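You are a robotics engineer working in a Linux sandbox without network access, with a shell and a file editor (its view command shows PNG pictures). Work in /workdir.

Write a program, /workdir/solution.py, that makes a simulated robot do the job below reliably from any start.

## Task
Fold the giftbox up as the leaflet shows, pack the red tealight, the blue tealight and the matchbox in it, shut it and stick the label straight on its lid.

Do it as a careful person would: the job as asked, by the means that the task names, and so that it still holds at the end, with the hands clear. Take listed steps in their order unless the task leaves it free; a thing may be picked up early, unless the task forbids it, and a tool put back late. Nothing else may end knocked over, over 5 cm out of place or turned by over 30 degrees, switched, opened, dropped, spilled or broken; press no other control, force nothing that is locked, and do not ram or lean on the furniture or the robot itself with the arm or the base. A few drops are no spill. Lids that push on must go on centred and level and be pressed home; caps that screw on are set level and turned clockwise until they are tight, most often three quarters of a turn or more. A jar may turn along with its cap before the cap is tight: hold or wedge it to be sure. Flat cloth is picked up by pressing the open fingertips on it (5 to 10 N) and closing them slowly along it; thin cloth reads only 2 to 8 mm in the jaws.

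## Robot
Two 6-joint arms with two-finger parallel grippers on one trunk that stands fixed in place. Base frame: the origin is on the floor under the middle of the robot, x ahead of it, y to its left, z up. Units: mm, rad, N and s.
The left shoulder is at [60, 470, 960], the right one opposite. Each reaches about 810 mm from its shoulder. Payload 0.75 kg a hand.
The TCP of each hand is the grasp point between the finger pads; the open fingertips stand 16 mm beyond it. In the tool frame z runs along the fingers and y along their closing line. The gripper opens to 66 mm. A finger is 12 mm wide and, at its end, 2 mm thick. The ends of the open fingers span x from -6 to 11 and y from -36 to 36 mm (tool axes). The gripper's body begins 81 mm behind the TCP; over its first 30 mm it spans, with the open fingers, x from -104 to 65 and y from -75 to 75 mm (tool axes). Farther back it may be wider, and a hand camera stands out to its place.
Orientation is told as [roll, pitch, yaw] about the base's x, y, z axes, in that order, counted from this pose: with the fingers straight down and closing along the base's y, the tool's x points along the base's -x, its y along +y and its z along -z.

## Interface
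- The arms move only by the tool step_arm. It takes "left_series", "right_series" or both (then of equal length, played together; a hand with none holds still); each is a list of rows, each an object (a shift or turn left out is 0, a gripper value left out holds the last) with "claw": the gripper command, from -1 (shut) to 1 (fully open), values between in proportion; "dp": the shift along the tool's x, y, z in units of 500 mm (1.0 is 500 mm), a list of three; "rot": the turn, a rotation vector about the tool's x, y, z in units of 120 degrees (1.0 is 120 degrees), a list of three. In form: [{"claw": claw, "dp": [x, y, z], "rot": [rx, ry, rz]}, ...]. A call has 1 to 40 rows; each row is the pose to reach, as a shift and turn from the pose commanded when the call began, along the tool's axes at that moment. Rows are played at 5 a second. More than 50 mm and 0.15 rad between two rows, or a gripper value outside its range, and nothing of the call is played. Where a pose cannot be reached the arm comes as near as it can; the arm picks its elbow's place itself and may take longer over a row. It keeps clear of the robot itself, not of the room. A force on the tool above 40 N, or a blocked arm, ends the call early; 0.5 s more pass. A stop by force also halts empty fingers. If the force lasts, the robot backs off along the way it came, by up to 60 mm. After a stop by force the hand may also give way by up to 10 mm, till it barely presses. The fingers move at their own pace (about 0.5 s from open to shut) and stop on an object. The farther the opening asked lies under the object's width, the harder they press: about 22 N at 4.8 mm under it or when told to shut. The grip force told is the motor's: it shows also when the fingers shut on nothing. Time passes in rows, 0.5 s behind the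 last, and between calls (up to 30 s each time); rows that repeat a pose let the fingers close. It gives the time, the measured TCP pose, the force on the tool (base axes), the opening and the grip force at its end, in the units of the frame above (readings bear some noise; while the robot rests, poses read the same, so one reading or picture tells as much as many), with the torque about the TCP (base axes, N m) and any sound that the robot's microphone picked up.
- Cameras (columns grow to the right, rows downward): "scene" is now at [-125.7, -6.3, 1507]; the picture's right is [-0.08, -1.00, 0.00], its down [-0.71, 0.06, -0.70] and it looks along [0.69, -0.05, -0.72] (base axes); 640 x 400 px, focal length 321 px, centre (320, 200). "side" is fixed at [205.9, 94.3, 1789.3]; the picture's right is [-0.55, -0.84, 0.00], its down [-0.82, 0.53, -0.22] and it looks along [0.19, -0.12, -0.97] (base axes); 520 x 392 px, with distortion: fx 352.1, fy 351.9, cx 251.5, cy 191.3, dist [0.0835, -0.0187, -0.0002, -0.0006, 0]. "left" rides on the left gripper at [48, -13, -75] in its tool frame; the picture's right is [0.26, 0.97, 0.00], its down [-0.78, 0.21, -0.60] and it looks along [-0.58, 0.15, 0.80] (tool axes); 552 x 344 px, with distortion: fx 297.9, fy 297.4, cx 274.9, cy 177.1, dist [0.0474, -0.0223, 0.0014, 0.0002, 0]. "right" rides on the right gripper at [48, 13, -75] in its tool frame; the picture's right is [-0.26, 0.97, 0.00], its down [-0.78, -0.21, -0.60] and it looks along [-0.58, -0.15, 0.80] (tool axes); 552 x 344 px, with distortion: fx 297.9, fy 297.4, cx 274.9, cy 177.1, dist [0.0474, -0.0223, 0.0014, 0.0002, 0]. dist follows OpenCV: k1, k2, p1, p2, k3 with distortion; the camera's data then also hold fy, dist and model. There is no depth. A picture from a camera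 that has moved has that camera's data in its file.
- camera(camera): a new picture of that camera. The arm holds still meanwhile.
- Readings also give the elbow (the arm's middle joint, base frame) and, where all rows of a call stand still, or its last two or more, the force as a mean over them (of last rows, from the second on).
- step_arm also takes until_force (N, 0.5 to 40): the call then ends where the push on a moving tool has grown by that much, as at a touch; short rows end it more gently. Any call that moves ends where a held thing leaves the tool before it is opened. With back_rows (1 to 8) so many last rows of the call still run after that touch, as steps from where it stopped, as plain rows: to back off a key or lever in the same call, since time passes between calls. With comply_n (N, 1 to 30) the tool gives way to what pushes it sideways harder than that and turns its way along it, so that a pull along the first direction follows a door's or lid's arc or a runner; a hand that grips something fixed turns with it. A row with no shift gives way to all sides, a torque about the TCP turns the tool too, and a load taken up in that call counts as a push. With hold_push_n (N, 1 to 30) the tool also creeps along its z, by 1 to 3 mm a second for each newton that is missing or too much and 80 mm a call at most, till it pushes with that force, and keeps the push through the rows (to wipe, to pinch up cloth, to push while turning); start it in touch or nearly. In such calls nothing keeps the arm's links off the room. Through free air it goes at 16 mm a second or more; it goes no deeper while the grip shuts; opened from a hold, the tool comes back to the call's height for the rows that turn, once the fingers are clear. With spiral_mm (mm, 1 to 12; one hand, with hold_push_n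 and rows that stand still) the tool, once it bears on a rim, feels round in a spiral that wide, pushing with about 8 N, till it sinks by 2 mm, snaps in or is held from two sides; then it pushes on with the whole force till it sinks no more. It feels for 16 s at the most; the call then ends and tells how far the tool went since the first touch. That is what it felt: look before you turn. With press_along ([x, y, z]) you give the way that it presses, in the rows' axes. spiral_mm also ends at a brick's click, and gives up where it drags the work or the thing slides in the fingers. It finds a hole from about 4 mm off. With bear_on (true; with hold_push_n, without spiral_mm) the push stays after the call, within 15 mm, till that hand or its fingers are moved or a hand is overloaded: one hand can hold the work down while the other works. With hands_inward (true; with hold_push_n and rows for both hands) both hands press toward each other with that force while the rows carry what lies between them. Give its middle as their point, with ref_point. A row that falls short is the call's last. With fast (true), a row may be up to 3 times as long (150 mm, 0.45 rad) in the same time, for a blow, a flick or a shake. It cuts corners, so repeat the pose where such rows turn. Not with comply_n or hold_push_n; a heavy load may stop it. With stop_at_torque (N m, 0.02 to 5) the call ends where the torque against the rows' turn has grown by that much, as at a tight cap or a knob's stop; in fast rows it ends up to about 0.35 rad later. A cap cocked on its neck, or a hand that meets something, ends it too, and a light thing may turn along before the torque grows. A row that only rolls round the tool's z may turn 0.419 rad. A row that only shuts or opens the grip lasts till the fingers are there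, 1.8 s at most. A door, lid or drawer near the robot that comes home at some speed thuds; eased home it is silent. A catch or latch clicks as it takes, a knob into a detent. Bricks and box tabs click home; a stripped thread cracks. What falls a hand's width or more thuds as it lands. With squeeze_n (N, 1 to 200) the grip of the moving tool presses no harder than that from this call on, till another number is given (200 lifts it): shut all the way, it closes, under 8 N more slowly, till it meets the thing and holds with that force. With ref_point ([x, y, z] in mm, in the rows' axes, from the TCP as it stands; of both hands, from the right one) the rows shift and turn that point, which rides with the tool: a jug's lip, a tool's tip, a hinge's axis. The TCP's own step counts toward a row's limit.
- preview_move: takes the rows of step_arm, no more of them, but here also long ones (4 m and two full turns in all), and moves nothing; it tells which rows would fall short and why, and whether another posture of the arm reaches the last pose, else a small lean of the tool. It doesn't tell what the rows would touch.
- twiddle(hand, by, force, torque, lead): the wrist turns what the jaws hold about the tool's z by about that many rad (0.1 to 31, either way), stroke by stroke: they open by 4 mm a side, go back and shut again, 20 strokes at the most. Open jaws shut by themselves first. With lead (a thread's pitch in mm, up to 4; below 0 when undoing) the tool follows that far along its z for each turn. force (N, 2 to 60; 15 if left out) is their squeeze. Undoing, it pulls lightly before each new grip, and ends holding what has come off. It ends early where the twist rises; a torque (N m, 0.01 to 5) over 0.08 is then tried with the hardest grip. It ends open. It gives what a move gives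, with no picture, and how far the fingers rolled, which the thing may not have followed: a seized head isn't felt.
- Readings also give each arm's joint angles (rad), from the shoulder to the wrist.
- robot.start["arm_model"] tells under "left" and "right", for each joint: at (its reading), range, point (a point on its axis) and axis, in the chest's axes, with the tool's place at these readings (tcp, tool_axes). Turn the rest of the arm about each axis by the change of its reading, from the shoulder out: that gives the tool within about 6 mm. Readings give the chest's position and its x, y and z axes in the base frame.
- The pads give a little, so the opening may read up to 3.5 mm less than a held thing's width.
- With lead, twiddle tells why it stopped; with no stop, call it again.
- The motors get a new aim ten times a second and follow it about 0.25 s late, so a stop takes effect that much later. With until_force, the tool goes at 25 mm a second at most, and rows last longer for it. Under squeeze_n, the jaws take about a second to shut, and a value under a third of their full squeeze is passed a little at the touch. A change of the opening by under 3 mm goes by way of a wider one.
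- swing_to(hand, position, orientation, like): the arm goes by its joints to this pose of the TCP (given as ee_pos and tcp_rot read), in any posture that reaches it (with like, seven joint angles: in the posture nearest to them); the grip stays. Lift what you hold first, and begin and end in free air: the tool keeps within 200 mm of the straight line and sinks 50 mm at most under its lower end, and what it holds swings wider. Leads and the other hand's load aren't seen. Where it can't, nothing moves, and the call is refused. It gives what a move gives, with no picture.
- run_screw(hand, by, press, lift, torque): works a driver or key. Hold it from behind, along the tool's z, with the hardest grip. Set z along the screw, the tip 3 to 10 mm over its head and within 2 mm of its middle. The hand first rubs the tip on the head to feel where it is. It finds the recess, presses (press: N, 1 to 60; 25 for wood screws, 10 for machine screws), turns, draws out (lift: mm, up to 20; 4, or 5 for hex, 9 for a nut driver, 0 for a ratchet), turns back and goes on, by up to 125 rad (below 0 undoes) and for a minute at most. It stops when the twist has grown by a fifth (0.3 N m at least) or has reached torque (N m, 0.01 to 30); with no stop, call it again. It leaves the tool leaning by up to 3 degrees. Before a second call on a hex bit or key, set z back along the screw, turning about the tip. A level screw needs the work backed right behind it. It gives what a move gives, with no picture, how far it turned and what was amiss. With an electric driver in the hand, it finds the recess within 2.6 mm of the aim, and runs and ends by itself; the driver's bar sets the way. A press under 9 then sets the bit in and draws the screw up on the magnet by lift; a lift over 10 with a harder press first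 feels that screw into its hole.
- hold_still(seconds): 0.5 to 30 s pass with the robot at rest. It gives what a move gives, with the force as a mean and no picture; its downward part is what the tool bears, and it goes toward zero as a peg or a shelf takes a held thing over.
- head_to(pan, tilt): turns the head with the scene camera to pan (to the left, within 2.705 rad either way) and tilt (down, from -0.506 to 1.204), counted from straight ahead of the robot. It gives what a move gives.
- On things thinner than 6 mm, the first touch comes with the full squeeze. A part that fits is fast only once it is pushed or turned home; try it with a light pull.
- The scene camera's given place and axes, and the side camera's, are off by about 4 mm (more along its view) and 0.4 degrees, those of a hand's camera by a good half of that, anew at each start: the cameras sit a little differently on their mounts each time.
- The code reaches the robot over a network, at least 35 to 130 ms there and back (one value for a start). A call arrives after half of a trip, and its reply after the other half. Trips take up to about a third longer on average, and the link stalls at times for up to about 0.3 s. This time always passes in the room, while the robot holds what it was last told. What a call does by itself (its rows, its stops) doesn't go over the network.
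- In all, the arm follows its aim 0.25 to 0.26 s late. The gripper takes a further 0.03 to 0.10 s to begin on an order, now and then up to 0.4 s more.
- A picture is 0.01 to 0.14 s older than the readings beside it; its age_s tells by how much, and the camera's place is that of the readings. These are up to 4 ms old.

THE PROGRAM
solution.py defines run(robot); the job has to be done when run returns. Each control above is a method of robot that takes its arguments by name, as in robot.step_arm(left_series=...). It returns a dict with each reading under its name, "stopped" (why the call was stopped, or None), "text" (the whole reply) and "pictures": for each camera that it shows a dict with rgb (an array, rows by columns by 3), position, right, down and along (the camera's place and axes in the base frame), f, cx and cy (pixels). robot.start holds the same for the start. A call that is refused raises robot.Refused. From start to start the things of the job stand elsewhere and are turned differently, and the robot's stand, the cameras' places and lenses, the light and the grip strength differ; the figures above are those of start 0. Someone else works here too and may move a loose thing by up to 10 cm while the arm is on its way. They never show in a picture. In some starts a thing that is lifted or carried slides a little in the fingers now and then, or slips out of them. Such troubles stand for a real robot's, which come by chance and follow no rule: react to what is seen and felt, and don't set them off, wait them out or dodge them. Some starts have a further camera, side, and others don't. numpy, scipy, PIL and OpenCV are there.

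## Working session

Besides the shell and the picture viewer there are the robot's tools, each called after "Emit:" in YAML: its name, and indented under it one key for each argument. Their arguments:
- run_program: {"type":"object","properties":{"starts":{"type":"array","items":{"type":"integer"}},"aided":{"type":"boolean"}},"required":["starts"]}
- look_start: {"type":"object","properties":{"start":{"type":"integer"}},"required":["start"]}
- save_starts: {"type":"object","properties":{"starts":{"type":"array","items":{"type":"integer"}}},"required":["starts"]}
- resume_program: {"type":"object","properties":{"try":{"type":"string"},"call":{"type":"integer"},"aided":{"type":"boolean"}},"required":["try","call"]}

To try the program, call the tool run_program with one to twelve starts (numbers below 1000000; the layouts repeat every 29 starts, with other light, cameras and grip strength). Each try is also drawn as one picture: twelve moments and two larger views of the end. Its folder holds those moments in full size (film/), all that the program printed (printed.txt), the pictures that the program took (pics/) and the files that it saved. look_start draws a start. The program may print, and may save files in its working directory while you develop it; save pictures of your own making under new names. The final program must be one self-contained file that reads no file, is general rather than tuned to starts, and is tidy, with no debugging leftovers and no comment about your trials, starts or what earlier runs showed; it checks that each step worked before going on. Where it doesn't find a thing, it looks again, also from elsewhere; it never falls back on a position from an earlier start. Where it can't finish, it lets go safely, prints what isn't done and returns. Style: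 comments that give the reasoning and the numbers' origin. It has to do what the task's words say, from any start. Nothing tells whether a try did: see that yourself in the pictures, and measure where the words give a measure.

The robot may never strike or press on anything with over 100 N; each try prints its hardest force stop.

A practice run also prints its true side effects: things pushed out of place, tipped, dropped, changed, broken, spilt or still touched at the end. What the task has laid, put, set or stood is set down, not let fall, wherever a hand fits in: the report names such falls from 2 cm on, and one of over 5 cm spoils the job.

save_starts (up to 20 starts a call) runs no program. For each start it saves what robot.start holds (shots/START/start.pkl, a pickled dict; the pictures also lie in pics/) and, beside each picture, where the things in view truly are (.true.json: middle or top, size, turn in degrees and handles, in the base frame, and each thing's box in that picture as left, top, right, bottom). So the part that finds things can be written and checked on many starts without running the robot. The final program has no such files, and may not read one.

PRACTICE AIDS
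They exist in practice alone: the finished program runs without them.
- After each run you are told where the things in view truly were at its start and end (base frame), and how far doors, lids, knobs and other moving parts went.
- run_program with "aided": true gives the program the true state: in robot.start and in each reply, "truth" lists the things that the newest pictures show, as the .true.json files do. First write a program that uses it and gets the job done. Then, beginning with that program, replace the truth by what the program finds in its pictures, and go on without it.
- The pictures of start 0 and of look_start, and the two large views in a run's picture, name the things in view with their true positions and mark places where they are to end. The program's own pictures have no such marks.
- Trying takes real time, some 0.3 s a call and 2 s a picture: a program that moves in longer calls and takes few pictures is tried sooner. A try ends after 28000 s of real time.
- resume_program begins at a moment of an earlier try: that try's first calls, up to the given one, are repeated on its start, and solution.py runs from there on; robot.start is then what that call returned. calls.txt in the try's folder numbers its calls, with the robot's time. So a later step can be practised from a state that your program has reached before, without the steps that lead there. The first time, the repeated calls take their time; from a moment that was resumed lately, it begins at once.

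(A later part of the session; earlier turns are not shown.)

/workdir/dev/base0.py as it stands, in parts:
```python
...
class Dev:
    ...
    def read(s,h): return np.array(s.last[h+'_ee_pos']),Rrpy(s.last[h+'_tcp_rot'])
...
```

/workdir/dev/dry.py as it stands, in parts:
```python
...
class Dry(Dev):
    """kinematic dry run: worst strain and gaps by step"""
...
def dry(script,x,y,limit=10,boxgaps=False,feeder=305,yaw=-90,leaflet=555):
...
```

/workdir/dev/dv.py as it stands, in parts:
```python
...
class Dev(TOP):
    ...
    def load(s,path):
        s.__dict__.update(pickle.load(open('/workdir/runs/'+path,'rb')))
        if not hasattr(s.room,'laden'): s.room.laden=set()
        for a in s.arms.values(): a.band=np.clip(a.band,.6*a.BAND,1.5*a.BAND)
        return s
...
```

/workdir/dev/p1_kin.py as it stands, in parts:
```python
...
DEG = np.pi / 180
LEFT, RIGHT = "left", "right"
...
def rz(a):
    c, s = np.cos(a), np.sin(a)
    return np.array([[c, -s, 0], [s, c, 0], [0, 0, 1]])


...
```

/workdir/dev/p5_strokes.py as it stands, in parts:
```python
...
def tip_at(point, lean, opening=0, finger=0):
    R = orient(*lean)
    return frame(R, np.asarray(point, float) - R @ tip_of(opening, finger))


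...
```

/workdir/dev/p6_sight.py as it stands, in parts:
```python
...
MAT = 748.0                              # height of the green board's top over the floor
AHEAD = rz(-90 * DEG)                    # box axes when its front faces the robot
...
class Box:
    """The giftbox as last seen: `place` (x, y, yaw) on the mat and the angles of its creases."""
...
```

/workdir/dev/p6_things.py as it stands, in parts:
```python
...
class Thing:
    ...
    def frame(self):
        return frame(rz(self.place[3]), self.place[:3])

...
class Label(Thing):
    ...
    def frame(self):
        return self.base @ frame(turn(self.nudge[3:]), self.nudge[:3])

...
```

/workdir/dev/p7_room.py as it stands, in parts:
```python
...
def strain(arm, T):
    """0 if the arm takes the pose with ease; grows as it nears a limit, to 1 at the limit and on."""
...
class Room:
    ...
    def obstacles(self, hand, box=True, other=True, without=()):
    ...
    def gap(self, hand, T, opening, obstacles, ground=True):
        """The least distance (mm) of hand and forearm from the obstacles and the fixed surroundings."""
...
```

```bash
cd /workdir/dev; cat pa_pack.py pc_label.py
```

```text
# ---------------------------------------------------------------- packing

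SLOTS = {MATCHBOX: 0, RED: -57, BLUE: 57}        # box X; this leaves a finger's room between the things
PACK_LEAN = (0, -21, 180)                # the hand's cameras then clear the lid, and the fingers the front wall
OTHER_LEANS = (PACK_LEAN, (0, 0, 0), (0, -21, 0), (0, -35, 180))
NEARBY = ((50, 50), (50, -50), (-50, -50), (-50, 50))                          # from where a thing was last
SEARCH = ((0, 0), (110, 0), (110, 150), (0, 170), (-110, 150), (-110, 0))     # from the board's left part


class Packer(Folder):
    """The left hand moves the things, which all lie on its side."""

    def freedom(self, thing, T, obstacles):
        """How much room (mm) the left hand has to come down to T; the joints' limits count likewise."""
        poses = [shifted(T, [0, 0, up]) for up in (0, 25, 70)]
        ease = 20 - 20 * max(strain(self.arms[LEFT], pose) for pose in poses)
        return ease if ease < 0 else min([ease] + [self.room.gap(LEFT, pose, thing.opening, obstacles, False) for pose in poses])

    def best_grip(self, thing, leans):
        """(freedom, yaw, lean). Among free grips, the one that turns the wrist least on the way to the box."""
        arm, obstacles = self.arms[LEFT], self.room.obstacles(LEFT, without=[thing.name])
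        at_box, found = arm.reading_for(self.box.frame @ thing.grip(leans[0])), []
        for lean in leans:
            for yaw in thing.jaw_yaws():
                T = frame(rz(yaw), thing.place[:3]) @ thing.grip(lean)
                free = self.freedom(thing, T, obstacles)
                found.append((min(free, 14) - np.abs(arm.reading_for(T) - at_box)[3:].sum(), free, yaw, lean))
        return max(found)[1:]

    def seen(self, thing, view, around=None):
        """Whether the left hand's picture shows the thing; its place is then brought up to date."""
        around = thing.place[:3] if around is None else around
        top = thing.spot(view, frame(p=around + [0, 0, thing.height]), 130, ground=self.board.height)
        if top is not None:
            self.room.put(thing, shifted(top, [0, 0, -thing.height]))
        return top is not None

    def sighted(self, thing, view):
        """Likewise for the scene camera's picture."""
        F = self.board.sight(thing, view)
        if F is not None:
            self.room.put(thing, F)
        return F is not None

    def find(self, thing):
        """Look where the thing should be, then with the scene camera, then by hand all over its side of the table."""
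        def seen_at(point):
            poses = [frame(AHEAD @ rz(by * DEG) @ orient(*PACK_LEAN), point) @ frame(p=(55, 0, -140))
                     for by in (0, 40, -40, 90, -90, 180)]
            T = min(poses, key=lambda pose: max(0.3, strain(self.arms[LEFT], pose)))
            return self.seen(thing, self.view_from(LEFT, T, 15), point)

        last = thing.place[:3].copy()
        if seen_at(last):
            return
        self.attempt(self.rest, LEFT, 190)
        if self.sighted(thing, self.view("scene")) and seen_at(thing.place[:3].copy()):
            return
        points = ([last + [x, y, 0] for x, y in NEARBY] + [self.box.frame[:3, 3]]
                  + [self.board.left_part + [x, y, 0] for x, y in SEARCH])
        if not any(seen_at(point) for point in points):
            raise Unfinished(f"the {thing.name} is nowhere to be seen")

    def pick(self, thing, leans):
        """Returns the grip. The thing may be moved at any time, so it is looked at twice on the way down."""
        free, yaw, lean = self.best_grip(thing, leans)
        grip, F = thing.grip(lean), frame(rz(yaw), thing.place[:3])
        for last in (False, True):
            T = shifted(F @ grip, [0, 0, thing.height + 8]) if last else self.eased(LEFT, F @ grip @ frame(p=(20, 0, -62)), 8)
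            self.travel(LEFT, T, claw_for(thing.opening), without=[thing.name] * last)
            seen = self.seen(thing, self.view(LEFT))
            turned = min(wrapped(thing.jaw_yaws() - yaw), key=abs) * (not thing.round)
            if not seen or np.linalg.norm(thing.place[:2] - F[:2, 3]) > (6 if last else 25) or abs(turned) > 20 * DEG:
                raise Mishap(f"the {thing.name} has moved")
            yaw += turned
            F = frame(rz(yaw), thing.place[:3])
        T = F @ grip
        self.move({LEFT: [shifted(T, [0, 0, thing.height])]}, 50, free=True)
        self.settle(LEFT, 1.5)
        self.move({LEFT: [T]}, 50)
        self.move({LEFT: [(T, claw_for(thing.width - 8))] * 6})
        self.note("gripped", thing.name, "free %.0f" % free)
        if not self.holds(thing):
            raise Mishap(f"the {thing.name} is not between the pads")
        self.room.lift(LEFT, thing)
        self.load = thing, F, grip
        self.move({LEFT: [shifted(T, [0, 0, 25])]}, 70, carrying=True)
        return grip

    def holds(self, thing):
        """The pads give by about 2 mm; empty jaws close on to the 8 mm less that were asked."""
        return abs(self.arms[LEFT].opening - (thing.width - 2)) < 3.5

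    def set_down(self, thing, F, grip, over):
        """Set the held thing down at the frame F, coming from `over` mm above it."""
        T = F @ grip
        self.travel(LEFT, shifted(T, [0, 0, over]), speed=140, carrying=True)
        self.settle(LEFT, 1.5)
        self.note("over")
        self.move({LEFT: [shifted(T, [0, 0, 8])]}, 60, carrying=True)
        self.move({LEFT: [T, T]}, 20, carrying=True)
        self.note("down")
        self.move({LEFT: [(T, claw_for(thing.width + 5))] * 4})
        self.room.laden.clear()
        self.room.put(thing, F)
        self.move({LEFT: [shifted(T, -25 * T[:3, 2]), shifted(T, [0, 0, over - 20] - 25 * T[:3, 2])]}, 60)

    def put_back(self):
        """After a mishap, a thing that is still held goes back to where it was taken from."""
        if self.room.laden:
            self.wait(1)                 # jaws that have lost their load close on
            if self.holds(self.load[0]):
                self.attempt(self.set_down, *self.load, 25)
            self.room.laden.clear()

    def handle(self, thing, done, step, *arguments):
        """Repeat a step until the thing is seen where it should be. It may slip, or be moved meanwhile."""
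        for _ in range(5):
            if not done():
                self.attempt(step, thing, *arguments)
                self.put_back()
                self.find(thing)

    def set_aside(self, thing, leeway):
        """To a free spot where `leeway` is not negative, turned so that it can be packed later."""
        grip = self.pick(thing, OTHER_LEANS)
        spots = self.board.spots
        apart = np.min([np.linalg.norm(spots - other.place[:2], axis=1) for other in self.things.values() if other is not thing], 0)
        worth = np.minimum(np.minimum(leeway(spots), apart - 75), 10) - 0.02 * np.linalg.norm(spots - thing.place[:2], axis=1)
        obstacles, held = self.room.obstacles(LEFT), self.arms[LEFT].goal @ inverse(grip)
        best = (-np.inf, None)
        for k in np.argsort(-worth)[:300:5]:
            for by in (0, 40, -40, 80, -80):
                F = frame(rz(by * DEG) @ held[:3, :3], [*spots[k], self.board.height(spots[k])])
                if worth[k] - abs(by) / 40 > best[0]:
                    later = max(self.freedom(thing, F @ frame(rz(half)) @ thing.grip(PACK_LEAN), obstacles) for half in (0, np.pi))
                    short = 12 - min(self.freedom(thing, F @ grip, obstacles), later, 12)
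                    best = max(best, (worth[k] - abs(by) / 40 - 3 * short, F), key=lambda choice: choice[0])
        self.set_down(thing, best[1], grip, 35)
        self.note("parked", thing.name, thing.place[:2], leeway(thing.place[None, :2]), "%.0f" % best[0])

    def clear_away(self, places, turning):
        """Things are set aside that lie where the blank will be, or the left hand beside it."""
        def leeway(points):
            x, y = np.array([(points - place[:2]) @ rz(place[2])[:2, :2] for place in places]).transpose(2, 0, 1)
            # How far the hand reaches beside the lid and beside the left flap, plus a thing's radius.
            beside = np.minimum(-235 - x, np.maximum(-280 - x, np.abs(y) - 90)).min(0)
            round_middle = np.linalg.norm(points - apply(self.box.frame, MIDDLE)[:2], axis=1) - 275
            return np.minimum(beside, round_middle) if turning else beside

        for thing in self.things.values():
            self.handle(thing, lambda: leeway(thing.place[None, :2])[0] > -5, self.set_aside, leeway)

    def packed(self, thing, leeway=200):
        x, y, _ = apply(inverse(self.box.frame), thing.place[:3])
        return abs(x) < 100 and abs(y) < 30 and abs(x - SLOTS[thing.name]) < leeway

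    def pack(self, thing):
        if self.best_grip(thing, [PACK_LEAN])[0] < 3:
            self.set_aside(thing, lambda points: points[:, 1] - self.box.place[1] - 190)
        self.glance(RIGHT)
        grip = self.pick(thing, [PACK_LEAN])
        self.set_down(thing, self.box.frame @ frame(p=(SLOTS[thing.name], 2, CARD)), grip, RIM + 12)


# ---------------------------------------------------------------- the label
# Label axes: from its middle, X along its length to the right, Y away from the robot.

LABEL_SPOT = np.array([20.0, 1.0, 47.5])  # box axes; the leaflet shows the label a little right of the lid's middle
PINCH = np.array([26.0, -18.0, 0.0])     # in the right front corner, which stands out over the feeder's lip
FOLD_LINE = np.array([12.5, 0.0, 0.0])   # the label bends here when that end is raised


def label_grip(roll=0, pitch=0):
    """Jaws that reach in from the right and close across the label, in label axes."""
    R = ry(-roll * DEG) @ rx(-pitch * DEG) @ rz(67 * DEG) @ np.array([[-1, 0, 0], [0, 0, 1], [0, 1, 0.0]])
    return frame(R, PINCH - R @ TIP)


def end_raised(angle, about=FOLD_LINE):
    R = ry(-angle * DEG)
    return frame(R, about - R @ about)


class Labeller(Closer):
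    def label_views(self):
        """From two sides, with the wrist much as it will be for the pinch, so that its errors cancel."""
        views = []
        for roll, pitch, way in ((25, 55, [25, -15, 60]), (10, 40, [20, -25, 30])):
            self.travel(RIGHT, self.label.frame @ shifted(label_grip(roll, pitch), way), 1)
            views.append(self.view(RIGHT))
        return views

    def sight_label(self, view):
        label = find_feeder(view)
        if label is not None:
            self.label, self.room.solids["feeder"] = label, label.feeder()
        return label is not None

    def look_at_label(self):
        """By hand where it was last seen; failing that, with the scene camera first."""
        for _ in range(3):
            before = self.label.frame
            if self.label.find(self.label_views(), 110, 1.5):
                self.room.solids["feeder"] = self.label.feeder()
                if np.linalg.norm((self.label.frame - before)[:3, 3]) < 20:
                    return
            else:
                self.rest(RIGHT, 190)
                self.sight_label(self.view("scene"))
        raise Unfinished("there is no label to be seen on the feeder")

    def peel(self):
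        """Pulled, the label takes its feeder along. It comes off when one end is rolled up."""
        self.look_at_label()
        L, grip = self.label.frame, shifted(label_grip(0, 14), [0, 0, 0.8])
        start = end_raised(8, PINCH) @ grip
        self.travel(RIGHT, L @ shifted(start, [12, -35, 12]), claw_for(20))
        self.move({RIGHT: [L @ shifted(start, [4, -18, 0])]}, 80, free=True)
        self.settle(RIGHT)
        self.note("before")
        self.move({RIGHT: [L @ start]}, 40)
        self.move({RIGHT: [(L @ start, claw_for(opening)) for opening in (10, 5, 0, 0, 0, 0, 0, 0, 0)]})
        self.note("pinched")
        for most in (20, 27, 34):
            self.move({RIGHT: [L @ shifted(end_raised(roll) @ grip, [0, 0, roll / 5]) for roll in (*arc(4, most, 5), most)]}, 15)
            self.note("rolled")
            self.move({RIGHT: [L @ shifted(end_raised(15) @ grip, [0, 0, 16])]}, 30)
            self.note("off")
            # Tilting the feeder takes 13 N; with the label alone the hand reads about 4 N.
            if self.arms[RIGHT].force[2] > -11:
                return self.move({RIGHT: [L @ shifted(end_raised(15) @ grip, [0, 0, 45])]}, 60)
        self.move({RIGHT: [L @ start]}, 20)
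        raise Mishap("the label does not come off")

    def label_error(self, expected, reach, tilt):
        """The label in the left hand's picture, near a frame in box axes: its left edge's middle and its yaw, or None."""
        label = Label(self.box.frame @ expected)
        if not label.find([self.view(LEFT)], reach, tilt):
            return None
        F = inverse(self.box.frame) @ label.frame
        return apply(F, [-label.width / 2, 0, 0])[:2] - LABEL_SPOT[:2] + [label.width / 2, 0], heading(F)

    def stick(self):
        """The far end lands first. The left hand then holds the label down while the right one slides out."""
        F = self.box.frame @ frame(p=LABEL_SPOT)
        tilt = 28

        def laid(slope, up=0):
            # The left edge stays in its place while the free 50 mm of the label sink to this slope.
            rise = np.array([50 * (np.cos(slope * DEG) - 1), 0, 50 * np.sin(slope * DEG) + up])
            return F @ shifted(end_raised(tilt) @ label_grip(), rise)

        def presser(x, z, opening, force=0):
            return tip_at(LABEL_SPOT + [x, 0, z], (-20, 0, -90)), opening, [0, 0, -force]

        self.travel(LEFT, self.box.frame @ presser(-45, 60, 66)[0], 1)
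        self.move({RIGHT: [laid(32, 25)]}, 100)
        for _ in range(3):
            self.move({RIGHT: [laid(32, 10)]}, 40, free=True)
            self.settle(RIGHT)
            # The label stays in the pads' plane, except that it droops by some 6 degrees.
            error = self.label_error(inverse(self.box.frame) @ self.arms[RIGHT].pose @ inverse(label_grip()) @ end_raised(6), 25, 5)
            self.note("hover", error)
            if error is None or (np.abs(error[0]).max() < 3 and abs(error[1]) < 2 * DEG):
                break
            edge = frame(p=LABEL_SPOT - [37.5, 0, 0])
            F = self.box.frame @ edge @ frame(rz(-error[1])) @ frame(p=[*-error[0], 0]) @ inverse(self.box.frame @ edge) @ F
        self.move({RIGHT: [laid(32, 2), laid(28), laid(21)]}, 15)
        self.note("landed")
        self.move({RIGHT: [laid(14), laid(7), laid(1)]}, 20)
        self.note("laid")
        self.do(LEFT, [presser(-22, 10, 38), presser(-22, 2, 38), presser(-22, 1, 38, 8), presser(-22, 1, 38, 8),
                       presser(-22, 8, 38), presser(-2, 8, 38), presser(-2, 1, 38), presser(-2, 1, 38, 10)], 40)
        self.note("held")
        T = shifted(laid(1), [0, 0, 2])
        self.move({RIGHT: [(T, claw_for(5))] * 5})
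        self.note("opened")
        self.move({RIGHT: [shifted(T, -25 * T[:3, 2])]}, 15)
        self.note("slid")
        self.move({RIGHT: [shifted(T, [0, 0, 30] - 70 * T[:3, 2])]}, 80)
        self.note("out")
        for x, opening in ((24, 38), (24, 0), (0, 0), (-24, 0)):
            self.withdraw(LEFT, [0, 0, 12], speed=40)
            self.do(LEFT, [presser(x, 12, opening)] * 3 + [presser(x, 2, opening)] + [presser(x, 1, opening, 10)] * 3, 40)
        self.withdraw(LEFT, [0, 0, 15], [-20, 0, 60])
        self.note("rubbed")

    def label_on_lid(self):
        T = self.box.frame @ frame(p=LABEL_SPOT) @ frame(orient(*mirrored(VIEW_LEANS[1], -1))) @ frame(p=(35, 0, -110))
        self.travel(LEFT, self.eased(LEFT, T, 20), 1)
        return self.label_error(frame(p=LABEL_SPOT), 70, 2)
```

```bash
cd /workdir; head -c 2500 runs/100_start0/log.txt | tail -c 1200; echo; grep -n -E "offset|turned|parked|MISHAP|STOP" runs/099_start0/log.txt runs/100_start0/log.txt | cut -c1-230; cat dev/p7_room.py | head -60; grep -n "class Board" -A45 dev/p6_things.py
```

```text
 1] o66.0 | 
42 cal right 5 1.00 0.96 t67 r e[-0.1  0.7 -0.4] F[ 1 -6 -2] o66.0 | 
44 cal right 6 1.01 0.97 t70 r e[ 0.2  0.6 -0.2] F[ 2 -4 -2] o66.0 | 
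46 cal right 7 0.89 0.96 t74 r e[ 0.7 -1.5  1.1] F[-2  3  1] o66.0 | 
51 offset [ 9.3  5.8 -0. ] board [ 282. -380.] [636. 394.] label [-1.1 -2.9  0. ] mat 0.74 d[-1.5  0.1  0. ] y-6 red 0.84 d[-1.4  2.2  0. ] blu 0.87 d[-5.4 -1.9  0. ] t82 r e[12.2 -4.9  0.6] F[ 6 -8 -1] o66.0 | 
53 seen red 0.89 d[-1.4  1.2  0. ] tilt 0 t86 l e[-1.5  0.4  1.1] F[4 9 0] o66.2 | 
55 seen red 0.81 d[-1.4  1.2  0. ] tilt 0 t87 l e[ 1.1  0.7 -1.5] F[2 4 1] o66.2 | 
58 gripped red tealight free 15 t91 l e[-0.7 -0.   0.8] F[2 7 1] o53.2 | 
61 over t94 l e[0.6 0.7 0.1] F[-2 -7 -1] o53.2 | 
63 down t96 l e[ 0.9 -1.2  0.7] F[2 6 2] o53.2 | 
65 parked red tealight [582. 328.] [15.] 9 t100 l e[-0.2  0.3 -1.4] F[ 0 -1 -3] o60.0 | 
68 seen red 0.90 d[-0.4  1.2  0. ] tilt 0 t109 l e[ 1.5  0.2 -0.1] F[-4 -6  0] o66.0 | 
70 seen blu 0.93 d[-1.4 -0.9  0. ] tilt 0 t116 l e[-0.3 -0.1  0.6] F[-1 -1  1] o66.0 | 
72 seen blu 0.90 d[-1.4 -0.9  0. ] tilt 0 t117 l e[-0.6 -0.6  1. ] F[ 0 -1  1] o66.0 | 
75 gripped blue tealight free 20 t121 l e[-1.4 -1.   0.6] F[-3 -2  4] 
runs/099_start0/log.txt:1:9 offset [ 9.3  5.7 -0.1] board [ 288. -380.] [636. 394.] label [-1.  -2.8  0. ] mat 0.73 d[-1.7  0.2  0. ] y-6 red 0.84 d[-1.6  2.4  0. ] blu 0.87 d[-5.6 -1.9 -0.9] t12 r e[ 5.9 -2.8  1. ] F[ 7 -2  5] o6
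runs/099_start0/log.txt:10:31 offset [ 9.3  5.7 -0.1] board [ 288. -380.] [636. 394.] label [-0.9 -2.8  0. ] mat 0.74 d[-1.8  0.2  0. ] y-6 red 0.84 d[-1.7  2.4  0. ] blu 0.87 d[-5.6 -2.  -0.9] t48 r e[ 7.  -2.2 -0.4] F[ 3 -5 -2] 
runs/099_start0/log.txt:19:52 offset [ 9.2  5.7 -0.1] board [ 288. -380.] [636. 394.] label [-0.9 -2.8  0. ] mat 0.73 d[-1.7  0.2  0. ] y-6 red 0.84 d[-1.6  2.3  0. ] blu 0.87 d[-5.6 -2.  -0.9] t84 r e[13.6 -7.3  0.9] F[  6 -11  -
runs/099_start0/log.txt:25:67 parked red tealight [582. 328.] [15.] 9 t102 l e[-0.3  0.8 -3. ] F[ 1  1 -2] o60.4 | 
runs/099_start0/log.txt:32:84 parked blue tealight [342. 436.] [78.] 6 t133 l e[-0.7 -1.   0.6] F[-1 -1 -3] o59.4 | 
runs/099_start0/log.txt:34:95 turned t167 l e[ 12.8 -20.6  -0. ] F[ 9 -3  6] o0.0 | box off [42.9 46.5 65. ] t1
runs/099_start0/log.txt:35:102 offset [ 9.8  6.2 -0.1] board [ 288. -380.] [636. 394.] label [-1.2 -3.3  0. ] mat 0.73 d[-2.4 -0.2  0. ] y-6 red 0.83 d[-2.3  1.   0. ] blu 0.85 d[-11.5  -4.5   0. ] t182 r e[ -2.4 -15.3   2.6] F[ -
runs/099_start0/log.txt:36:111 turned t202 l e[-16.3 -22.6  -0.2] F[  2 -12   6] o0.0 | box off [23.2 17.6 25. ] t1
runs/099_start0/log.txt:37:118 offset [9.5 5.2 0.4] board [ 288. -380.] [636. 394.] label [-3.7 -2.3  0. ] mat 0.73 d[1.  0.6 0. ] y-6 red 0.84 d[0.6 0.8 0. ] blu 0.85 d[-7.6 -2.6  0. ] t217 r e[ -9.2 -12.2   1.8] F[-8 -9  5] o66.
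runs/099_start0/log.txt:38:128 turned t242 l e[-0.  -0.3  0. ] F[-3  3 -2] o0.2 | box off [ 1.8 -1.4  2. ] t0
runs/099_start0/log.txt:39:135 offset [ 9.4  5.5 -0.4] board [ 288. -380.] [636. 394.] label [ 1.  -2.3  0. ] mat 0.73 d[-4.1  0.7  0. ] y-6 red 0.83 d[-3.7  2.7  0. ] blu 0.85 d[-13.5  -4.1   0. ] t257 r e[ -6.9 -13.6   0.6] F[-8
runs/099_start0/log.txt:40:145 turned t282 l e[-8.1 -3.2 -0.1] F[-4  0  3] o0.1 | 
runs/099_start0/log.txt:41:152 offset [ 9.4  5.7 -0.3] board [ 288. -380.] [636. 394.] label [ 0.1 -2.6  0. ] mat 0.73 d[-3.1  0.4  0. ] y-6 red 0.83 d[-2.9  2.   0. ] blu 0.85 d[-12.4  -4.1   0. ] t297 r e[ -8.4 -12.4   1.5] F[ -
runs/099_start0/log.txt:42:159 turned t319 l e[-1.2 -2.   0. ] F[-2  3 -3] o0.2 | 
runs/099_start0/log.txt:43:166 offset [ 9.2  6.  -0.2] board [ 288. -380.] [636. 394.] label [-0.2 -3.   0. ] mat 0.73 d[-2.5  0.   0. ] y-6 red 0.84 d[-2.3  1.5  0. ] blu 0.85 d[-11.7  -4.4   0. ] t334 r e[ -8.1 -13.    1. ] F[-9
runs/099_start0/log.txt:44:175 turned t358 l e[-8.8 -3.1  0.1] F[-3  4 -2] o0.0 | 
runs/099_start0/log.txt:45:182 offset [9.6 6.  0.1] board [ 288. -380.] [636. 394.] label [-2.1 -3.   0. ] mat 0.73 d[-1. -0.  0.] y-6 red 0.84 d[-1.1  0.8  0. ] blu 0.85 d[-9.9 -3.8  0. ] t373 r e[ -7.2 -13.1   1.4] F[  0 -14   4
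runs/099_start0/log.txt:46:191 turned t397 l e[-7.9 -2.6  0. ] F[-6  0  2] o0.0 | 
runs/099_start0/log.txt:47:198 offset [ 9.6  6.1 -0.2] board [ 288. -380.] [636. 394.] label [-0.6 -3.   0. ] mat 0.74 d[-2.8  0.   0. ] y-6 red 0.83 d[-2.6  1.4  0. ] blu 0.85 d[-12.   -4.4   0. ] t412 r e[ -8.1 -12.7   1.2] F[-1
runs/100_start0/log.txt:1:9 offset [ 9.3  5.8 -0. ] board [ 282. -380.] [636. 394.] label [-1.1 -2.8  0. ] mat 0.74 d[-1.4  0.2  0. ] y-6 red 0.84 d[-1.4  2.2  0. ] blu 0.87 d[-5.4 -1.9  0. ] t12 r e[ 6.2 -3.3  1.3] F[ 7 -2  6] o6
runs/100_start0/log.txt:10:30 offset [ 9.2  5.8 -0. ] board [ 282. -380.] [636. 394.] label [-1.1 -2.8  0. ] mat 0.73 d[-1.4  0.2  0. ] y-6 red 0.84 d[-1.4  2.2  0. ] blu 0.87 d[-5.3 -1.9  0. ] t46 r e[ 7.4 -2.1 -0.2] F[ 7 -2 -5] 
runs/100_start0/log.txt:19:51 offset [ 9.3  5.8 -0. ] board [ 282. -380.] [636. 394.] label [-1.1 -2.9  0. ] mat 0.74 d[-1.5  0.1  0. ] y-6 red 0.84 d[-1.4  2.2  0. ] blu 0.87 d[-5.4 -1.9  0. ] t82 r e[12.2 -4.9  0.6] F[ 6 -8 -1] 
runs/100_start0/log.txt:25:65 parked red tealight [582. 328.] [15.] 9 t100 l e[-0.2  0.3 -1.4] F[ 0 -1 -3] o60.0 | 
runs/100_start0/log.txt:32:81 parked blue tealight [336. 436.] [78.] 6 t131 l e[ 0.6  1.4 -0.1] F[-1 -1 -2] o59.6 | 
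runs/100_start0/log.txt:34:94 turned t168 l e[-1.9  4.3  0. ] F[3 1 2] o0.0 | box off [ 0.5 39.3 18. ] t0
runs/100_start0/log.txt:35:101 offset [8.5 5.4 0.2] board [ 282. -380.] [636. 394.] label [-1.7 -2.3  0. ] mat 0.74 d[1.1 0.7 0. ] y-6 red 0.84 d[1.9 1.2 0. ] blu 0.87 d[-6.7 -2.8  0. ] t183 r e[  8.9 -10.9   2. ] F[ 7 -8  7] o65.
runs/100_start0/log.txt:36:112 turned t209 l e[-1.1  1.1 -1. ] F[4 0 2] o0.2 | box off [  5.7 100.7  36. ] t0
runs/100_start0/log.txt:37:119 offset [8.7 5.2 0.1] board [ 282. -380.] [636. 394.] label [-1.3 -2.4  0. ] mat 0.74 d[0.3 0.6 0. ] y-6 red 0.83 d[1.2 1.3 0. ] blu 0.86 d[-7.6 -3.1  0. ] t226 r e[  2.  -13.6   0.4] F[ -4 -10  -2] o
runs/100_start0/log.txt:39:127 MISHAP turn_blank out of reach t246 l e[0. 0. 0.] F[ 3 -4  3] o0.0 | Rfear -3, box off [29.1 51.7 16. ] t0
runs/100_start0/log.txt:40:138 offset [ 8.9  4.9 -0.3] board [ 282. -380.] [636. 394.] label [ 0.2 -1.3  0. ] mat 0.74 d[-3.4  1.8  0. ] y-6 red 0.84 d[-2.1  3.4  0. ] blu 0.86 d[-11.7  -2.9   0. ] t267 r e[ -0.3 -13.7   1.2] F[ -
runs/100_start0/log.txt:42:147 MISHAP turn_blank out of reach t287 l e[0. 0. 0.] F[ 4 -5  2] o0.0 | box off [11.  15.6  5. ] t1
runs/100_start0/log.txt:43:158 offset [ 8.3  5.  -0.1] board [ 282. -380.] [636. 394.] label [ 0.  -1.8  0. ] mat 0.74 d[-1.1  1.2  0. ] y-6 red 0.84 d[0.  2.4 0. ] blu 0.86 d[-9.2 -3.   0. ] t308 r e[ -1.8 -14.   -0.6] F[ -3 -10 
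runs/100_start0/log.txt:45:166 MISHAP turn_blank out of reach t325 l e[0. 0. 0.] F[ 1 -6  3] o0.0 | box off [9.9 9.3 4. ] t0
runs/100_start0/log.txt:46:177 offset [8.5 5.2 0.2] board [ 282. -380.] [636. 394.] label [-1.  -2.6  0. ] mat 0.74 d[0.8 0.4 0. ] y-6 red 0.83 d[1.7 1.  0. ] blu 0.86 d[-7.  -3.3  0. ] t346 r e[ -4.  -13.8  -0.3] F[-7 -7 -2] o66.
runs/100_start0/log.txt:48:184 MISHAP turn_blank out of reach t362 l e[0. 0. 0.] F[0 0 1] o0.2 | 
runs/100_start0/log.txt:49:195 offset [8.5 5.3 0.1] board [ 282. -380.] [636. 394.] label [-0.9 -2.6  0. ] mat 0.74 d[0.8 0.4 0. ] y-6 red 0.84 d[1.6 1.1 0. ] blu 0.87 d[-7.1 -3.3  0. ] t382 r e[ -0.3 -14.7  -1.1] F[  7 -15  -2] o
runs/100_start0/log.txt:51:205 MISHAP turn_blank out of reach t401 l e[0. 0. 0.] F[ 2 -3  2] o0.1 | 
runs/100_start0/log.txt:52:216 offset [8.6 4.3 0.1] board [ 282. -380.] [636. 394.] label [-1.  -1.6  0. ] mat 0.74 d[0.6 1.4 0. ] y-6 red 0.84 d[1.5 2.1 0. ] blu 0.87 d[-7.3 -2.3  0. ] t422 r e[ -2.5 -14.    0.6] F[  5 -15   0] o


# ---------------------------------------------------------------- keeping clear of things

DECK = np.array([180.0, 833.0])          # x and z of the front edge of the robot's own platform
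FOREARM_RADIUS = 42.0
LOAD = Convex(block((-28, 36), (-30, 30), (-5, 28)))      # what a carried thing takes up, in tool axes


def shell(xs, ys, zs, step=12.0):
    """Points all over a block's faces."""
    axes = [np.linspace(a, b, int((b - a) / step) + 2) for a, b in (xs, ys, zs)]
    points = np.stack(np.meshgrid(*axes), -1).reshape(-1, 3)
    return points[((points == points.min(0)) | (points == points.max(0))).any(1)]


BODY_SHELL = {hand: np.vstack([shell(*zip(part.corners.min(0), part.corners.max(0)), 20) for part in BODY[hand]])
              for hand in HANDS}
FINGER_SHELL = np.vstack([np.linspace(FINGER.corners[k], FINGER.corners[n], 6)
                          for k, n in ((0, 4), (1, 5), (2, 6), (3, 7), (4, 8), (5, 10), (6, 12), (7, 14))])


def hand_shell(hand, opening):
    finger = FINGER_SHELL + [0, opening / 2, 0]
    return np.vstack([finger, finger * [1, -1, 1], BODY_SHELL[hand]])


def segment_distance(points, a, b):
    share = np.clip((points - a) @ (b - a) / ((b - a) @ (b - a)), 0, 1)
    return np.linalg.norm(points - a - share[:, None] * (b - a), axis=1)


def strain(arm, T):
    """0 if the arm takes the pose with ease; grows as it nears a limit, to 1 at the limit and on."""
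    q = arm.reading_for(T)
    short = np.linalg.norm(arm.pose_at(q)[:3, 3] - T[:3, 3])
    # A straight wrist (joint 5 at 0) or a stretched elbow (joint 3 at 0.2) makes the joints race.
    margins = np.r_[q - JOINT_MIN, JOINT_MAX - q, q[4] - 0.12, q[2] - 0.2, 2.4 - abs(q[3])]
    return max(0, 1 - (margins.min() - 0.08) / 0.15) + max(0, short - 1)


class Room:
    """What a hand could run into: the box, the things on the table, the robot's platform, the other arm."""

    def __init__(self, arms):
        self.arms = arms
        self.box = None
        self.leaflet = np.inf            # x of the leaflet's foot; it rises from there by about 0.6 to 1
        self.solids = {}                 # name: points on its surface
        self.laden = set()               # the hands that carry something

    def lift(self, hand, thing):
        self.solids.pop(thing.name, None)
        self.laden.add(hand)

    def put(self, thing, F):
        thing.place[:] = *F[:3, 3], heading(F)
        self.solids[thing.name] = thing.shell()

    def obstacles(self, hand, box=True, other=True, without=()):
143:class Board:
144-    """The green board, and the free spots on it and on the table left of it."""
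145-
146-    def __init__(self, view):
147-        cell = 6
148-        x, y = np.arange(150, 800, cell), np.arange(-650, 650, cell)
149-        green = ndimage.binary_opening(from_above(view, view.mat, MAT, x, y) > 0.5, np.ones((4, 4)))
150-        corners = cv2.boxPoints(cv2.minAreaRect((np.argwhere(green) * cell + [x[0], y[0]]).astype(np.float32)))
151-        self.sides, self.low, self.high = ConvexHull(corners).equations, corners.min(0), corners.max(0)
152-        self.left_part = np.array([(self.low[0] + self.high[0]) / 2, self.high[1] - 190, MAT])
153-        points = np.dstack(np.meshgrid(x, y, indexing="ij"))
154-        level = (self.beyond(points) < 12) | (from_above(view, view.pale, TABLE, x, y) > 0.5)
155-        spots = points[ndimage.distance_transform_edt(level) * cell > 40]
156-        # A thing stands firmly 32 mm from an edge. The table reaches some 110 mm beyond the board.
157-        self.spots = spots[(np.abs(self.beyond(spots)) > 32) & (spots[:, 1] > 0)
158-                           & (spots > self.low + 32).all(1) & (spots < self.high + [-32, 66]).all(1)]
159-
160-    def beyond(self, points):
161-        return (points[..., :2] @ self.sides[:, :2].T + self.sides[:, 2]).max(-1)
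162-
163-    def height(self, point):
164-        """Of the middle of a thing's underside; one that lies across the board's edge is tilted."""
165-        return np.interp(self.beyond(point), [-3, 25], [MAT, TABLE])
166-
167-    def sight(self, thing, view):
168-        """The frame of a thing's underside as the scene camera shows it, or None.
169-
170-        From there the matchbox is a white patch, which cannot be told from the table beyond the board.
171-        """
172-        score, top = thing.seek(view, frame(p=self.left_part + [0, 0, thing.height]), 320, 3, np.arange(0, 180, 10) * DEG,
173-                                lambda points: self.beyond(points) < (130 if thing.round else 15))
174-        thing.score = score
175-        top[2, 3] = self.height(top[:3, 3])
176-        return top if score > (0.55 if thing.round else 0.65) else None
177-
178-
179-def find_feeder(view):
180-    """The label is the one white patch with a black top beside it, 75 mm over the board."""
181-    def on_black(points):
182-        black = ((view.rgb.max(2) < 135) & (np.abs(view.magenta) < 0.22)).astype(np.float32)
183-        return ndimage.uniform_filter(sample(black, view.project(points + [60, 0, 0])), 13) > 0.7
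184-
185-    label = Label(frame(AHEAD, (430, -350, MAT + FEEDER)))
186-    score, label.base = label.seek(view, label.base, 240, 3, np.arange(-30, 31, 6) * DEG, on_black)
187-    label.score = score
188-    return label if score > 0.6 else None
```

View /workdir/start0/pics/000_scene.png

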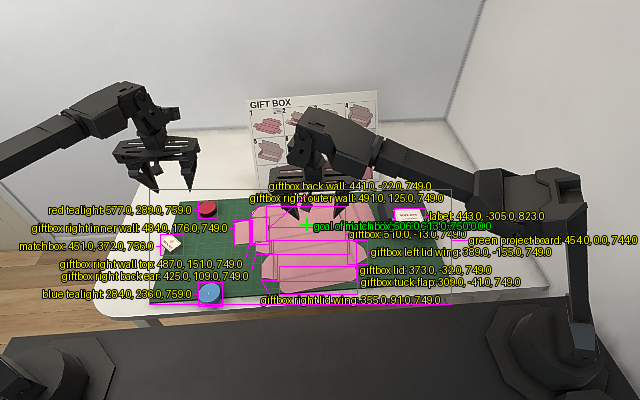

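```bash
cd /workdir/dev; cat dry.py | head -60; cat t3.py; sed -n 60,130p p7_room.py; cat p5_strokes.py
```

```text
exec(open('/workdir/dev/lib.py').read())
SKIP=('move','do','sweep','approach','withdraw','travel','pin','press','unpin','pinch','tilt','<module>','dry','script','rest','<lambda>','play')
class Dry(Dev):
    """kinematic dry run: worst strain and gaps by step"""
    rows=0
    def call(s,name,**k): s.rows+=5*k.get('seconds',0); return s.reply
    def swing(s,h,T,push=None): s.arms[h].goal=T; s.arms[h].adrift=False
    def settle(s,*a,**k): s.rows+=4
    def view(s,c): pass
    def look(s,side,target=LOW,doubtful=()): s.observe(side,target)
    def glance(s,*a): pass
    def seen(s,*a): return True
    def holds(s,*a): return True
    def look_at_label(s): s.label_views()
    def label_error(s,*a): return np.zeros(2),0
    def peel(s): Labeller.peel(s)
    def note(s,*a,**k):
        if a[0] in('MISHAP','RETRY'): print(a)
    def play(s,paths,*a,**k):
        f=sys._getframe(1); names=[]
        while f: names.append((f.f_code.co_name,f.f_lineno)); f=f.f_back
        step=[n for n in names if n[0] not in SKIP]
        tag='%s:%d'%step[0]+(' %s:%d'%step[2]+' %s:%d'%step[3] if step[0][0]=='observe' and len(step)>3 else '') if step else 'top'
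        trav=any(n[0]=='travel' for n in names); s.rows+=2.5+max(map(len,paths.values()))
        for h,path in paths.items():
            for T,c,_ in path[::2]+path[-1:]:
                G=gaps(s,h,T,33*(c+1),s.box.angles)
                for n,d in G.items():
                    if n in PANELS and not (trav or s.boxgaps): continue
                    if n=='mat' or 'unpin' in [q[0] for q in names]: continue
                    if d<(5 if n=='strain' else 4 if n in PANELS else s.limit):
                        k=(tag,h[0],n); s.worst[k]=min(s.worst.get(k,99),d)
            a=s.arms[h]; a.goal,a.claw,a.push=path[-1]; a.q=a.reading_for(a.goal)
def dry(script,x,y,limit=10,boxgaps=False,feeder=305,yaw=-90,leaflet=555):
    class Fake: Refused=KeyError
    f=Fake(); f.start=pickle.load(open('/workdir/shots/4/start.pkl','rb')); g=Dry(f); g.limit=limit; g.boxgaps=boxgaps
    g.room.box=Box((x,y,yaw*DEG))
    for a in g.arms.values(): a.adrift=False
    g.label=types.SimpleNamespace(frame=frame(AHEAD,(x+54,y-feeder-60,823)))
    g.room.solids['feeder']=apply(frame(AHEAD,(x+54,y-feeder-60,MAT)),np.vstack([shell((-60,60),(-7,111),(0,75)),shell((-38,38),(-31,0),(70,77))]))
    g.room.leaflet=leaflet
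    for h in HANDS: g.rest(h)
    g.worst={}; t=time.process_time(); script(g)
    print((x,y),'time %.0f cpu %.0f'%(g.rows/5,time.process_time()-t),'; '.join('%s %s %s %.0f'%(*k,d) for k,d in g.worst.items()))
    return g
exec(open('/workdir/dev/dry.py').read())
def script(g):
    def A(f,*a): 
        try: f(*a)
        except Mishap as m: print('  MISHAP',f.__name__,a,m,[(x.function,x.lineno) for x in inspect.trace(0)][1:3]); g.pinning.clear()
    g.miss=lambda h:np.zeros(3); g.heard=''
    A(g.crease_flap,-1); A(g.drag_blank,g.box.place.copy())
    for w in('front','back'): A(g.break_wall,-1,w)
    A(g.raise_front,-1); A(g.raise_back,-1)
    for s in(-1,1):
        for n in('back ear','front ear'): A(g.fold_ear,s,n)
    A(g.crease_flap,1)
    for s in(1,-1): A(g.raise_outer,s); A(g.lock_side,s); A(g.press_home,s)
    g.look(1)
    for n in SLOTS:
        t=Thing(n,[0,0,0,0]); A(g.set_down,t,g.box.frame @ frame(p=(SLOTS[n], 2, CARD)),t.grip(PACK_LEAN),RIM+12); g.room.solids.pop(n,None)
    side = -1 if g.box.place[1] > 0 else 1
    g.look(-side,HIGH); A(g.fold_wing,-side); A(g.fold_tuck,side); A(g.fold_wing,side)
    A(g.shut,side); g.look(1); g.look(-1); A(g.shut,side); g.look(1); g.look(-1); A(g.peel); A(g.stick); A(g.label_on_lid)
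for a in sys.argv[1:]: x,y=eval(a); dry(script,x,y,feeder=320,leaflet=x+190,limit=4)
    def obstacles(self, hand, box=True, other=True, without=()):
        clouds = [points for name, points in self.solids.items() if name not in without]
        if box and self.box is not None:
            clouds += [apply(pose, PANEL_POINTS[name][::2]) for name, pose in zip(NAMES, self.box.poses())
                       if name not in without]
        if other:
            arm = self.arms[LEFT if hand == RIGHT else RIGHT]
            clouds.append(apply(arm.goal, hand_shell(arm.hand, 33 * (arm.claw + 1))))
            elbow, wrist, axes, _ = links(arm.hand, joints_for(arm.hand, arm.goal))
            ring = FOREARM_RADIUS * np.array([turn(axes[3] * k * np.pi / 4) @ axes[2] for k in range(8)])
            clouds.append((np.linspace(elbow, wrist + 30 * unit(wrist - elbow), 14)[:, None] + ring).reshape(-1, 3))
        return np.vstack(clouds + [np.zeros((1, 3))]).astype(np.float32)

    def gap(self, hand, T, opening, obstacles, ground=True):
        """The least distance (mm) of hand and forearm from the obstacles and the fixed surroundings."""
        local = ((obstacles - T[:3, 3]) @ T[:3, :3]).astype(np.float32)
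        near = local[(np.abs(local - [-20, 0, -100]) < [135, 120, 160]).all(1)]
        gaps = [40.0]
        if len(near):
            gaps += [finger_distance(near, opening).min(), body_distance(hand, near).min()]
            if hand in self.laden:
                gaps.append(LOAD.distance(near).min())
        elbow, wrist, _, _ = links(hand, joints_for(hand, T))
        gaps.append(segment_distance(obstacles, elbow, wrist).min() - FOREARM_RADIUS)
        outside = hand_shell(hand, opening)
        points = apply(T, outside)
        body = points[2 * len(FINGER_SHELL):]
        gaps += [(body[:, 2] - TABLE - 0.6 * (body[:, 0] - self.leaflet)).min(), (points if ground else body)[:, 2].min() - MAT]
        # The robot minds its platform by its readings, the hand meets it by its true pose.
        read = apply(forward(hand, self.arms[hand].reading_for(T)), outside)
        gaps.append(np.max(np.vstack([points, read])[:, ::2] - DECK, axis=1).min() - 10)
        return min(gaps)

    def route(self, hand, goal, claw, obstacles, margin=18.0):
        """Poses from where the hand is to the goal: away, across by the joints while the jaws go to `claw`, and in."""
        arm = self.arms[hand]

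        def cost(poses, claw=max(claw, arm.claw)):
            opening = 33 * (claw + 1)
            gaps = np.array([self.gap(hand, T, opening, obstacles) for T in poses])
            return (np.maximum(0, margin - gaps) ** 2).sum() + 300 * np.maximum(0, 2 - gaps).sum()

        def exits(T, claw):
            found = []
            outward, up = np.array([0, -MIRROR[hand], 0]), np.array([0, 0, 1])
            for way in (0 * up, 40 * up, 90 * up, 160 * up, -50 * T[:3, 2], 70 * outward, 70 * outward + 60 * up,
                        -70 * T[:3, 2] + 70 * up, 130 * outward + 120 * up):
                count = int(np.linalg.norm(way) / 12) + 1
                poses = [shifted(T, way * k / count) for k in range(count + 1)]
                if not way.any() or strain(arm, poses[-1]) < 1:
                    found.append((cost(poses[1:], claw) * way.any() + 0.3 * np.linalg.norm(way), poses))
            return found

        def across(A, B):
            a, b = arm.reading_for(A), arm.reading_for(B)
            count = int(np.abs(b - a) @ [500, 450, 350, 150, 200, 80] / 25) + 2
            return [A] + [arm.pose_at(q) for q in np.linspace(a, b, count + 1)[1:-1]] + [B]

        direct = across(arm.goal, goal)
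        if cost(direct[1:-1]) == 0:
            return direct
        best, entries = (np.inf, None), exits(goal, claw)
        for ends, away, back in sorted(((a[0] + b[0], a[1], b[1]) for a in exits(arm.goal, arm.claw) for b in entries),
                                       key=lambda choice: choice[0]):
            if ends >= best[0]:
                break
            middle = across(away[-1], back[-1])
            total = ends + cost(middle[1:-1]) + 2 * len(middle)
            if total < best[0]:
                best = (total, [away[-1]] + middle[1:-1] + [back[-1], goal])
        return best[1]


# ---------------------------------------------------------------- placing a finger on a panel

def orient(lean_x, lean_y, spin):
    """Tool axes in box axes: the hand leans toward +X and +Y and is spun about itself (degrees).

    With no spin the jaws close along X and the big camera is on the side of the lid.
    """
    return turn(np.array([-lean_y, lean_x, 0.0]) * DEG) @ rz(spin * DEG) @ np.array([[0, -1, 0], [-1, 0, 0], [0, 0, -1.0]])


def lean_of(R):
    """The inverse of orient."""
    tilt = np.cross([0, 0, 1], -R[:, 2])
    tilt *= np.arccos(np.clip(-R[2, 2], -1, 1)) / max(np.linalg.norm(tilt), 1e-9)
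    rest = turn(-tilt) @ R @ orient(0, 0, 0).T
    return np.array([tilt[1], -tilt[0], np.arctan2(rest[1, 0], rest[0, 0])]) / DEG


def tip_of(opening=0, finger=0):
    """Middle of the end of the finger on the tool's +y (1) or -y (-1) side, or of both (0)."""
    return TIP + [0, finger * (opening / 2 + 1), 0]


def tip_at(point, lean, opening=0, finger=0):
    R = orient(*lean)
    return frame(R, np.asarray(point, float) - R @ tip_of(opening, finger))


def claw_for(opening):
    return opening / 33 - 1                  # the jaws open to 66 mm


def touch(pose, name, spot, lean, opening=0, finger=0, side=-1):
    """The tool pose at which a finger just touches a panel near `spot` (a point of the flat blank).

    `side` is -1 for the face that lay on the mat, 1 for the other. The fingers are wedges, so the
    flank may meet the panel's rim before the end meets its face.
    """
    away = side * pose[:3, 2]
    T = tip_at(apply(pose, [*spot, CARD / 2 + side]), lean, opening, finger)
    way = T[:3, :3].T @ away
    back = 4.5 * abs(way[0]) + (1 if finger else 2) * abs(way[1])       # half the size of the end
    rim = along_outline(PANELS[name][3], 2.0)
    rim = apply(inverse(T) @ pose, np.c_[rim, np.full(len(rim), CARD / 2 + side)])
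    for s in (finger,) if finger else (-1, 1):
        rate = -FINGER.planes[:, :3] @ (way * [1, s, 1]) + 1e-6
        reach = -(FINGER.planes[:, :3] @ (rim * [1, s, 1] - [0, opening / 2, 0]).T + FINGER.planes[:, 3:]) / rate[:, None]
        leaves, enters = reach[rate > 0].min(0), reach[rate < 0].max(0)
        back = max(back, leaves[leaves > enters].max(initial=0))
    return shifted(T, away * back)


def lean_at(leans, angle):
    """The lean at an angle of a stroke, from a table {angle: lean}."""
    return np.array([np.interp(angle, list(leans), column) for column in zip(*leans.values())])
```

```bash
cd /workdir/dev; cat > t7.py <<'E'
exec(open('/workdir/dev/dry.py').read())
class Fake: Refused=KeyError
f=Fake(); f.start=pickle.load(open('/workdir/shots/4/start.pkl','rb')); g=Dry(f); g.room.box=Box((510,-13,98*DEG)); g.room.leaflet=681
for c in((445,-22),(420,-50),(470,0)):
    centre=np.array([*c,MAT])
    g.arms[RIGHT].goal=frame(AHEAD,centre+[0,0,4])@tip_at((0,0,0),(25,0,0)); g.arms[RIGHT].claw=-1
    ob=g.room.obstacles(LEFT,box=False); print(c)
    for lean in((-21,0,0),(-21,-10,0),(-15,-10,40),(-10,0,0)):
        o=''
        for b in(-10,0,10,20,30,45,140,150,160,170):
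            r=175 if b<100 else 205
            T=frame(AHEAD,centre+rz(b*DEG)@[r,0,1])@tip_at((0,0,0),lean)
            o+=' %d:%.0f/%.1f'%(b,g.room.gap(LEFT,T,0,ob,False),strain(g.arms[LEFT],T))
        print('  ',lean,o)
E
python3 t7.py; grep -n "^MAT\|^TABLE\|^AHEAD\|^TIP\|MAT =" p*.py
```

```text
(445, -22)
   (-21, 0, 0)  -10:8/112.0 0:31/95.7 10:30/75.9 20:40/53.0 30:40/27.5 45:40/1.1 140:35/0.0 150:14/0.0 160:-1/0.0 170:-10/0.0
   (-21, -10, 0)  -10:7/83.9 0:11/66.7 10:16/46.2 20:40/22.7 30:40/1.8 45:40/0.1 140:16/1.2 150:-3/1.1 160:-15/0.8 170:-24/0.4
   (-15, -10, 40)  -10:-3/95.3 0:1/77.6 10:18/56.5 20:39/32.6 30:40/6.1 45:40/0.3 140:11/0.4 150:-8/0.2 160:-21/0.0 170:-28/0.0
   (-10, 0, 0)  -10:1/137.2 0:16/119.8 10:30/99.0 20:25/75.2 30:40/48.8 45:40/5.6 140:35/0.0 150:14/0.0 160:-1/0.0 170:-7/0.0
(420, -50)
   (-21, 0, 0)  -10:8/110.8 0:31/93.1 10:30/72.1 20:40/48.2 30:40/21.7 45:40/0.8 140:10/0.0 150:-11/0.0 160:-12/0.0 170:-12/0.0
   (-21, -10, 0)  -10:7/84.0 0:11/65.4 10:16/43.7 20:40/19.1 30:40/1.5 45:40/0.0 140:-7/1.2 150:-24/0.9 160:-24/0.5 170:-24/0.0
   (-15, -10, 40)  -10:-3/96.2 0:1/77.1 10:18/54.9 20:39/29.9 30:40/2.6 45:40/0.1 140:-12/0.2 150:-28/0.0 160:-29/0.0 170:-29/0.0
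   (-10, 0, 0)  -10:1/137.6 0:16/118.9 10:30/97.0 20:25/72.1 30:40/44.9 45:40/2.2 140:10/0.0 150:-7/0.0 160:-7/0.0 170:-7/0.0
(470, 0)
   (-21, 0, 0)  -10:8/118.7 0:31/103.5 10:30/84.9 20:40/63.0 30:40/38.3 45:40/1.8 140:40/0.0 150:39/0.0 160:24/0.0 170:15/0.0
   (-21, -10, 0)  -10:7/89.5 0:11/73.5 10:16/54.2 20:40/31.7 30:40/6.5 45:40/0.4 140:40/1.1 150:20/1.1 160:5/0.9 170:-2/0.5
   (-15, -10, 40)  -10:-3/100.2 0:1/83.6 10:18/63.7 20:39/40.7 30:40/15.0 45:40/0.6 140:36/0.4 150:15/0.3 160:-0/0.0 170:-7/0.0
   (-10, 0, 0)  -10:1/142.5 0:16/126.2 10:30/106.4 20:25/83.5 30:40/57.9 45:40/15.5 140:40/0.0 150:39/0.0 160:24/0.0 170:15/0.0
p2_arm.py:5:TIP = np.array([3.8, 0.0, 16.0])         # middle of the shut fingertips' end, in tool axes
p6_sight.py:5:MAT = 748.0                              # height of the green board's top over the floor
p6_sight.py:6:AHEAD = rz(-90 * DEG)                    # box axes when its front faces the robot
p6_things.py:6:TABLE = MAT - 8                          # the board is 8 mm thick
```

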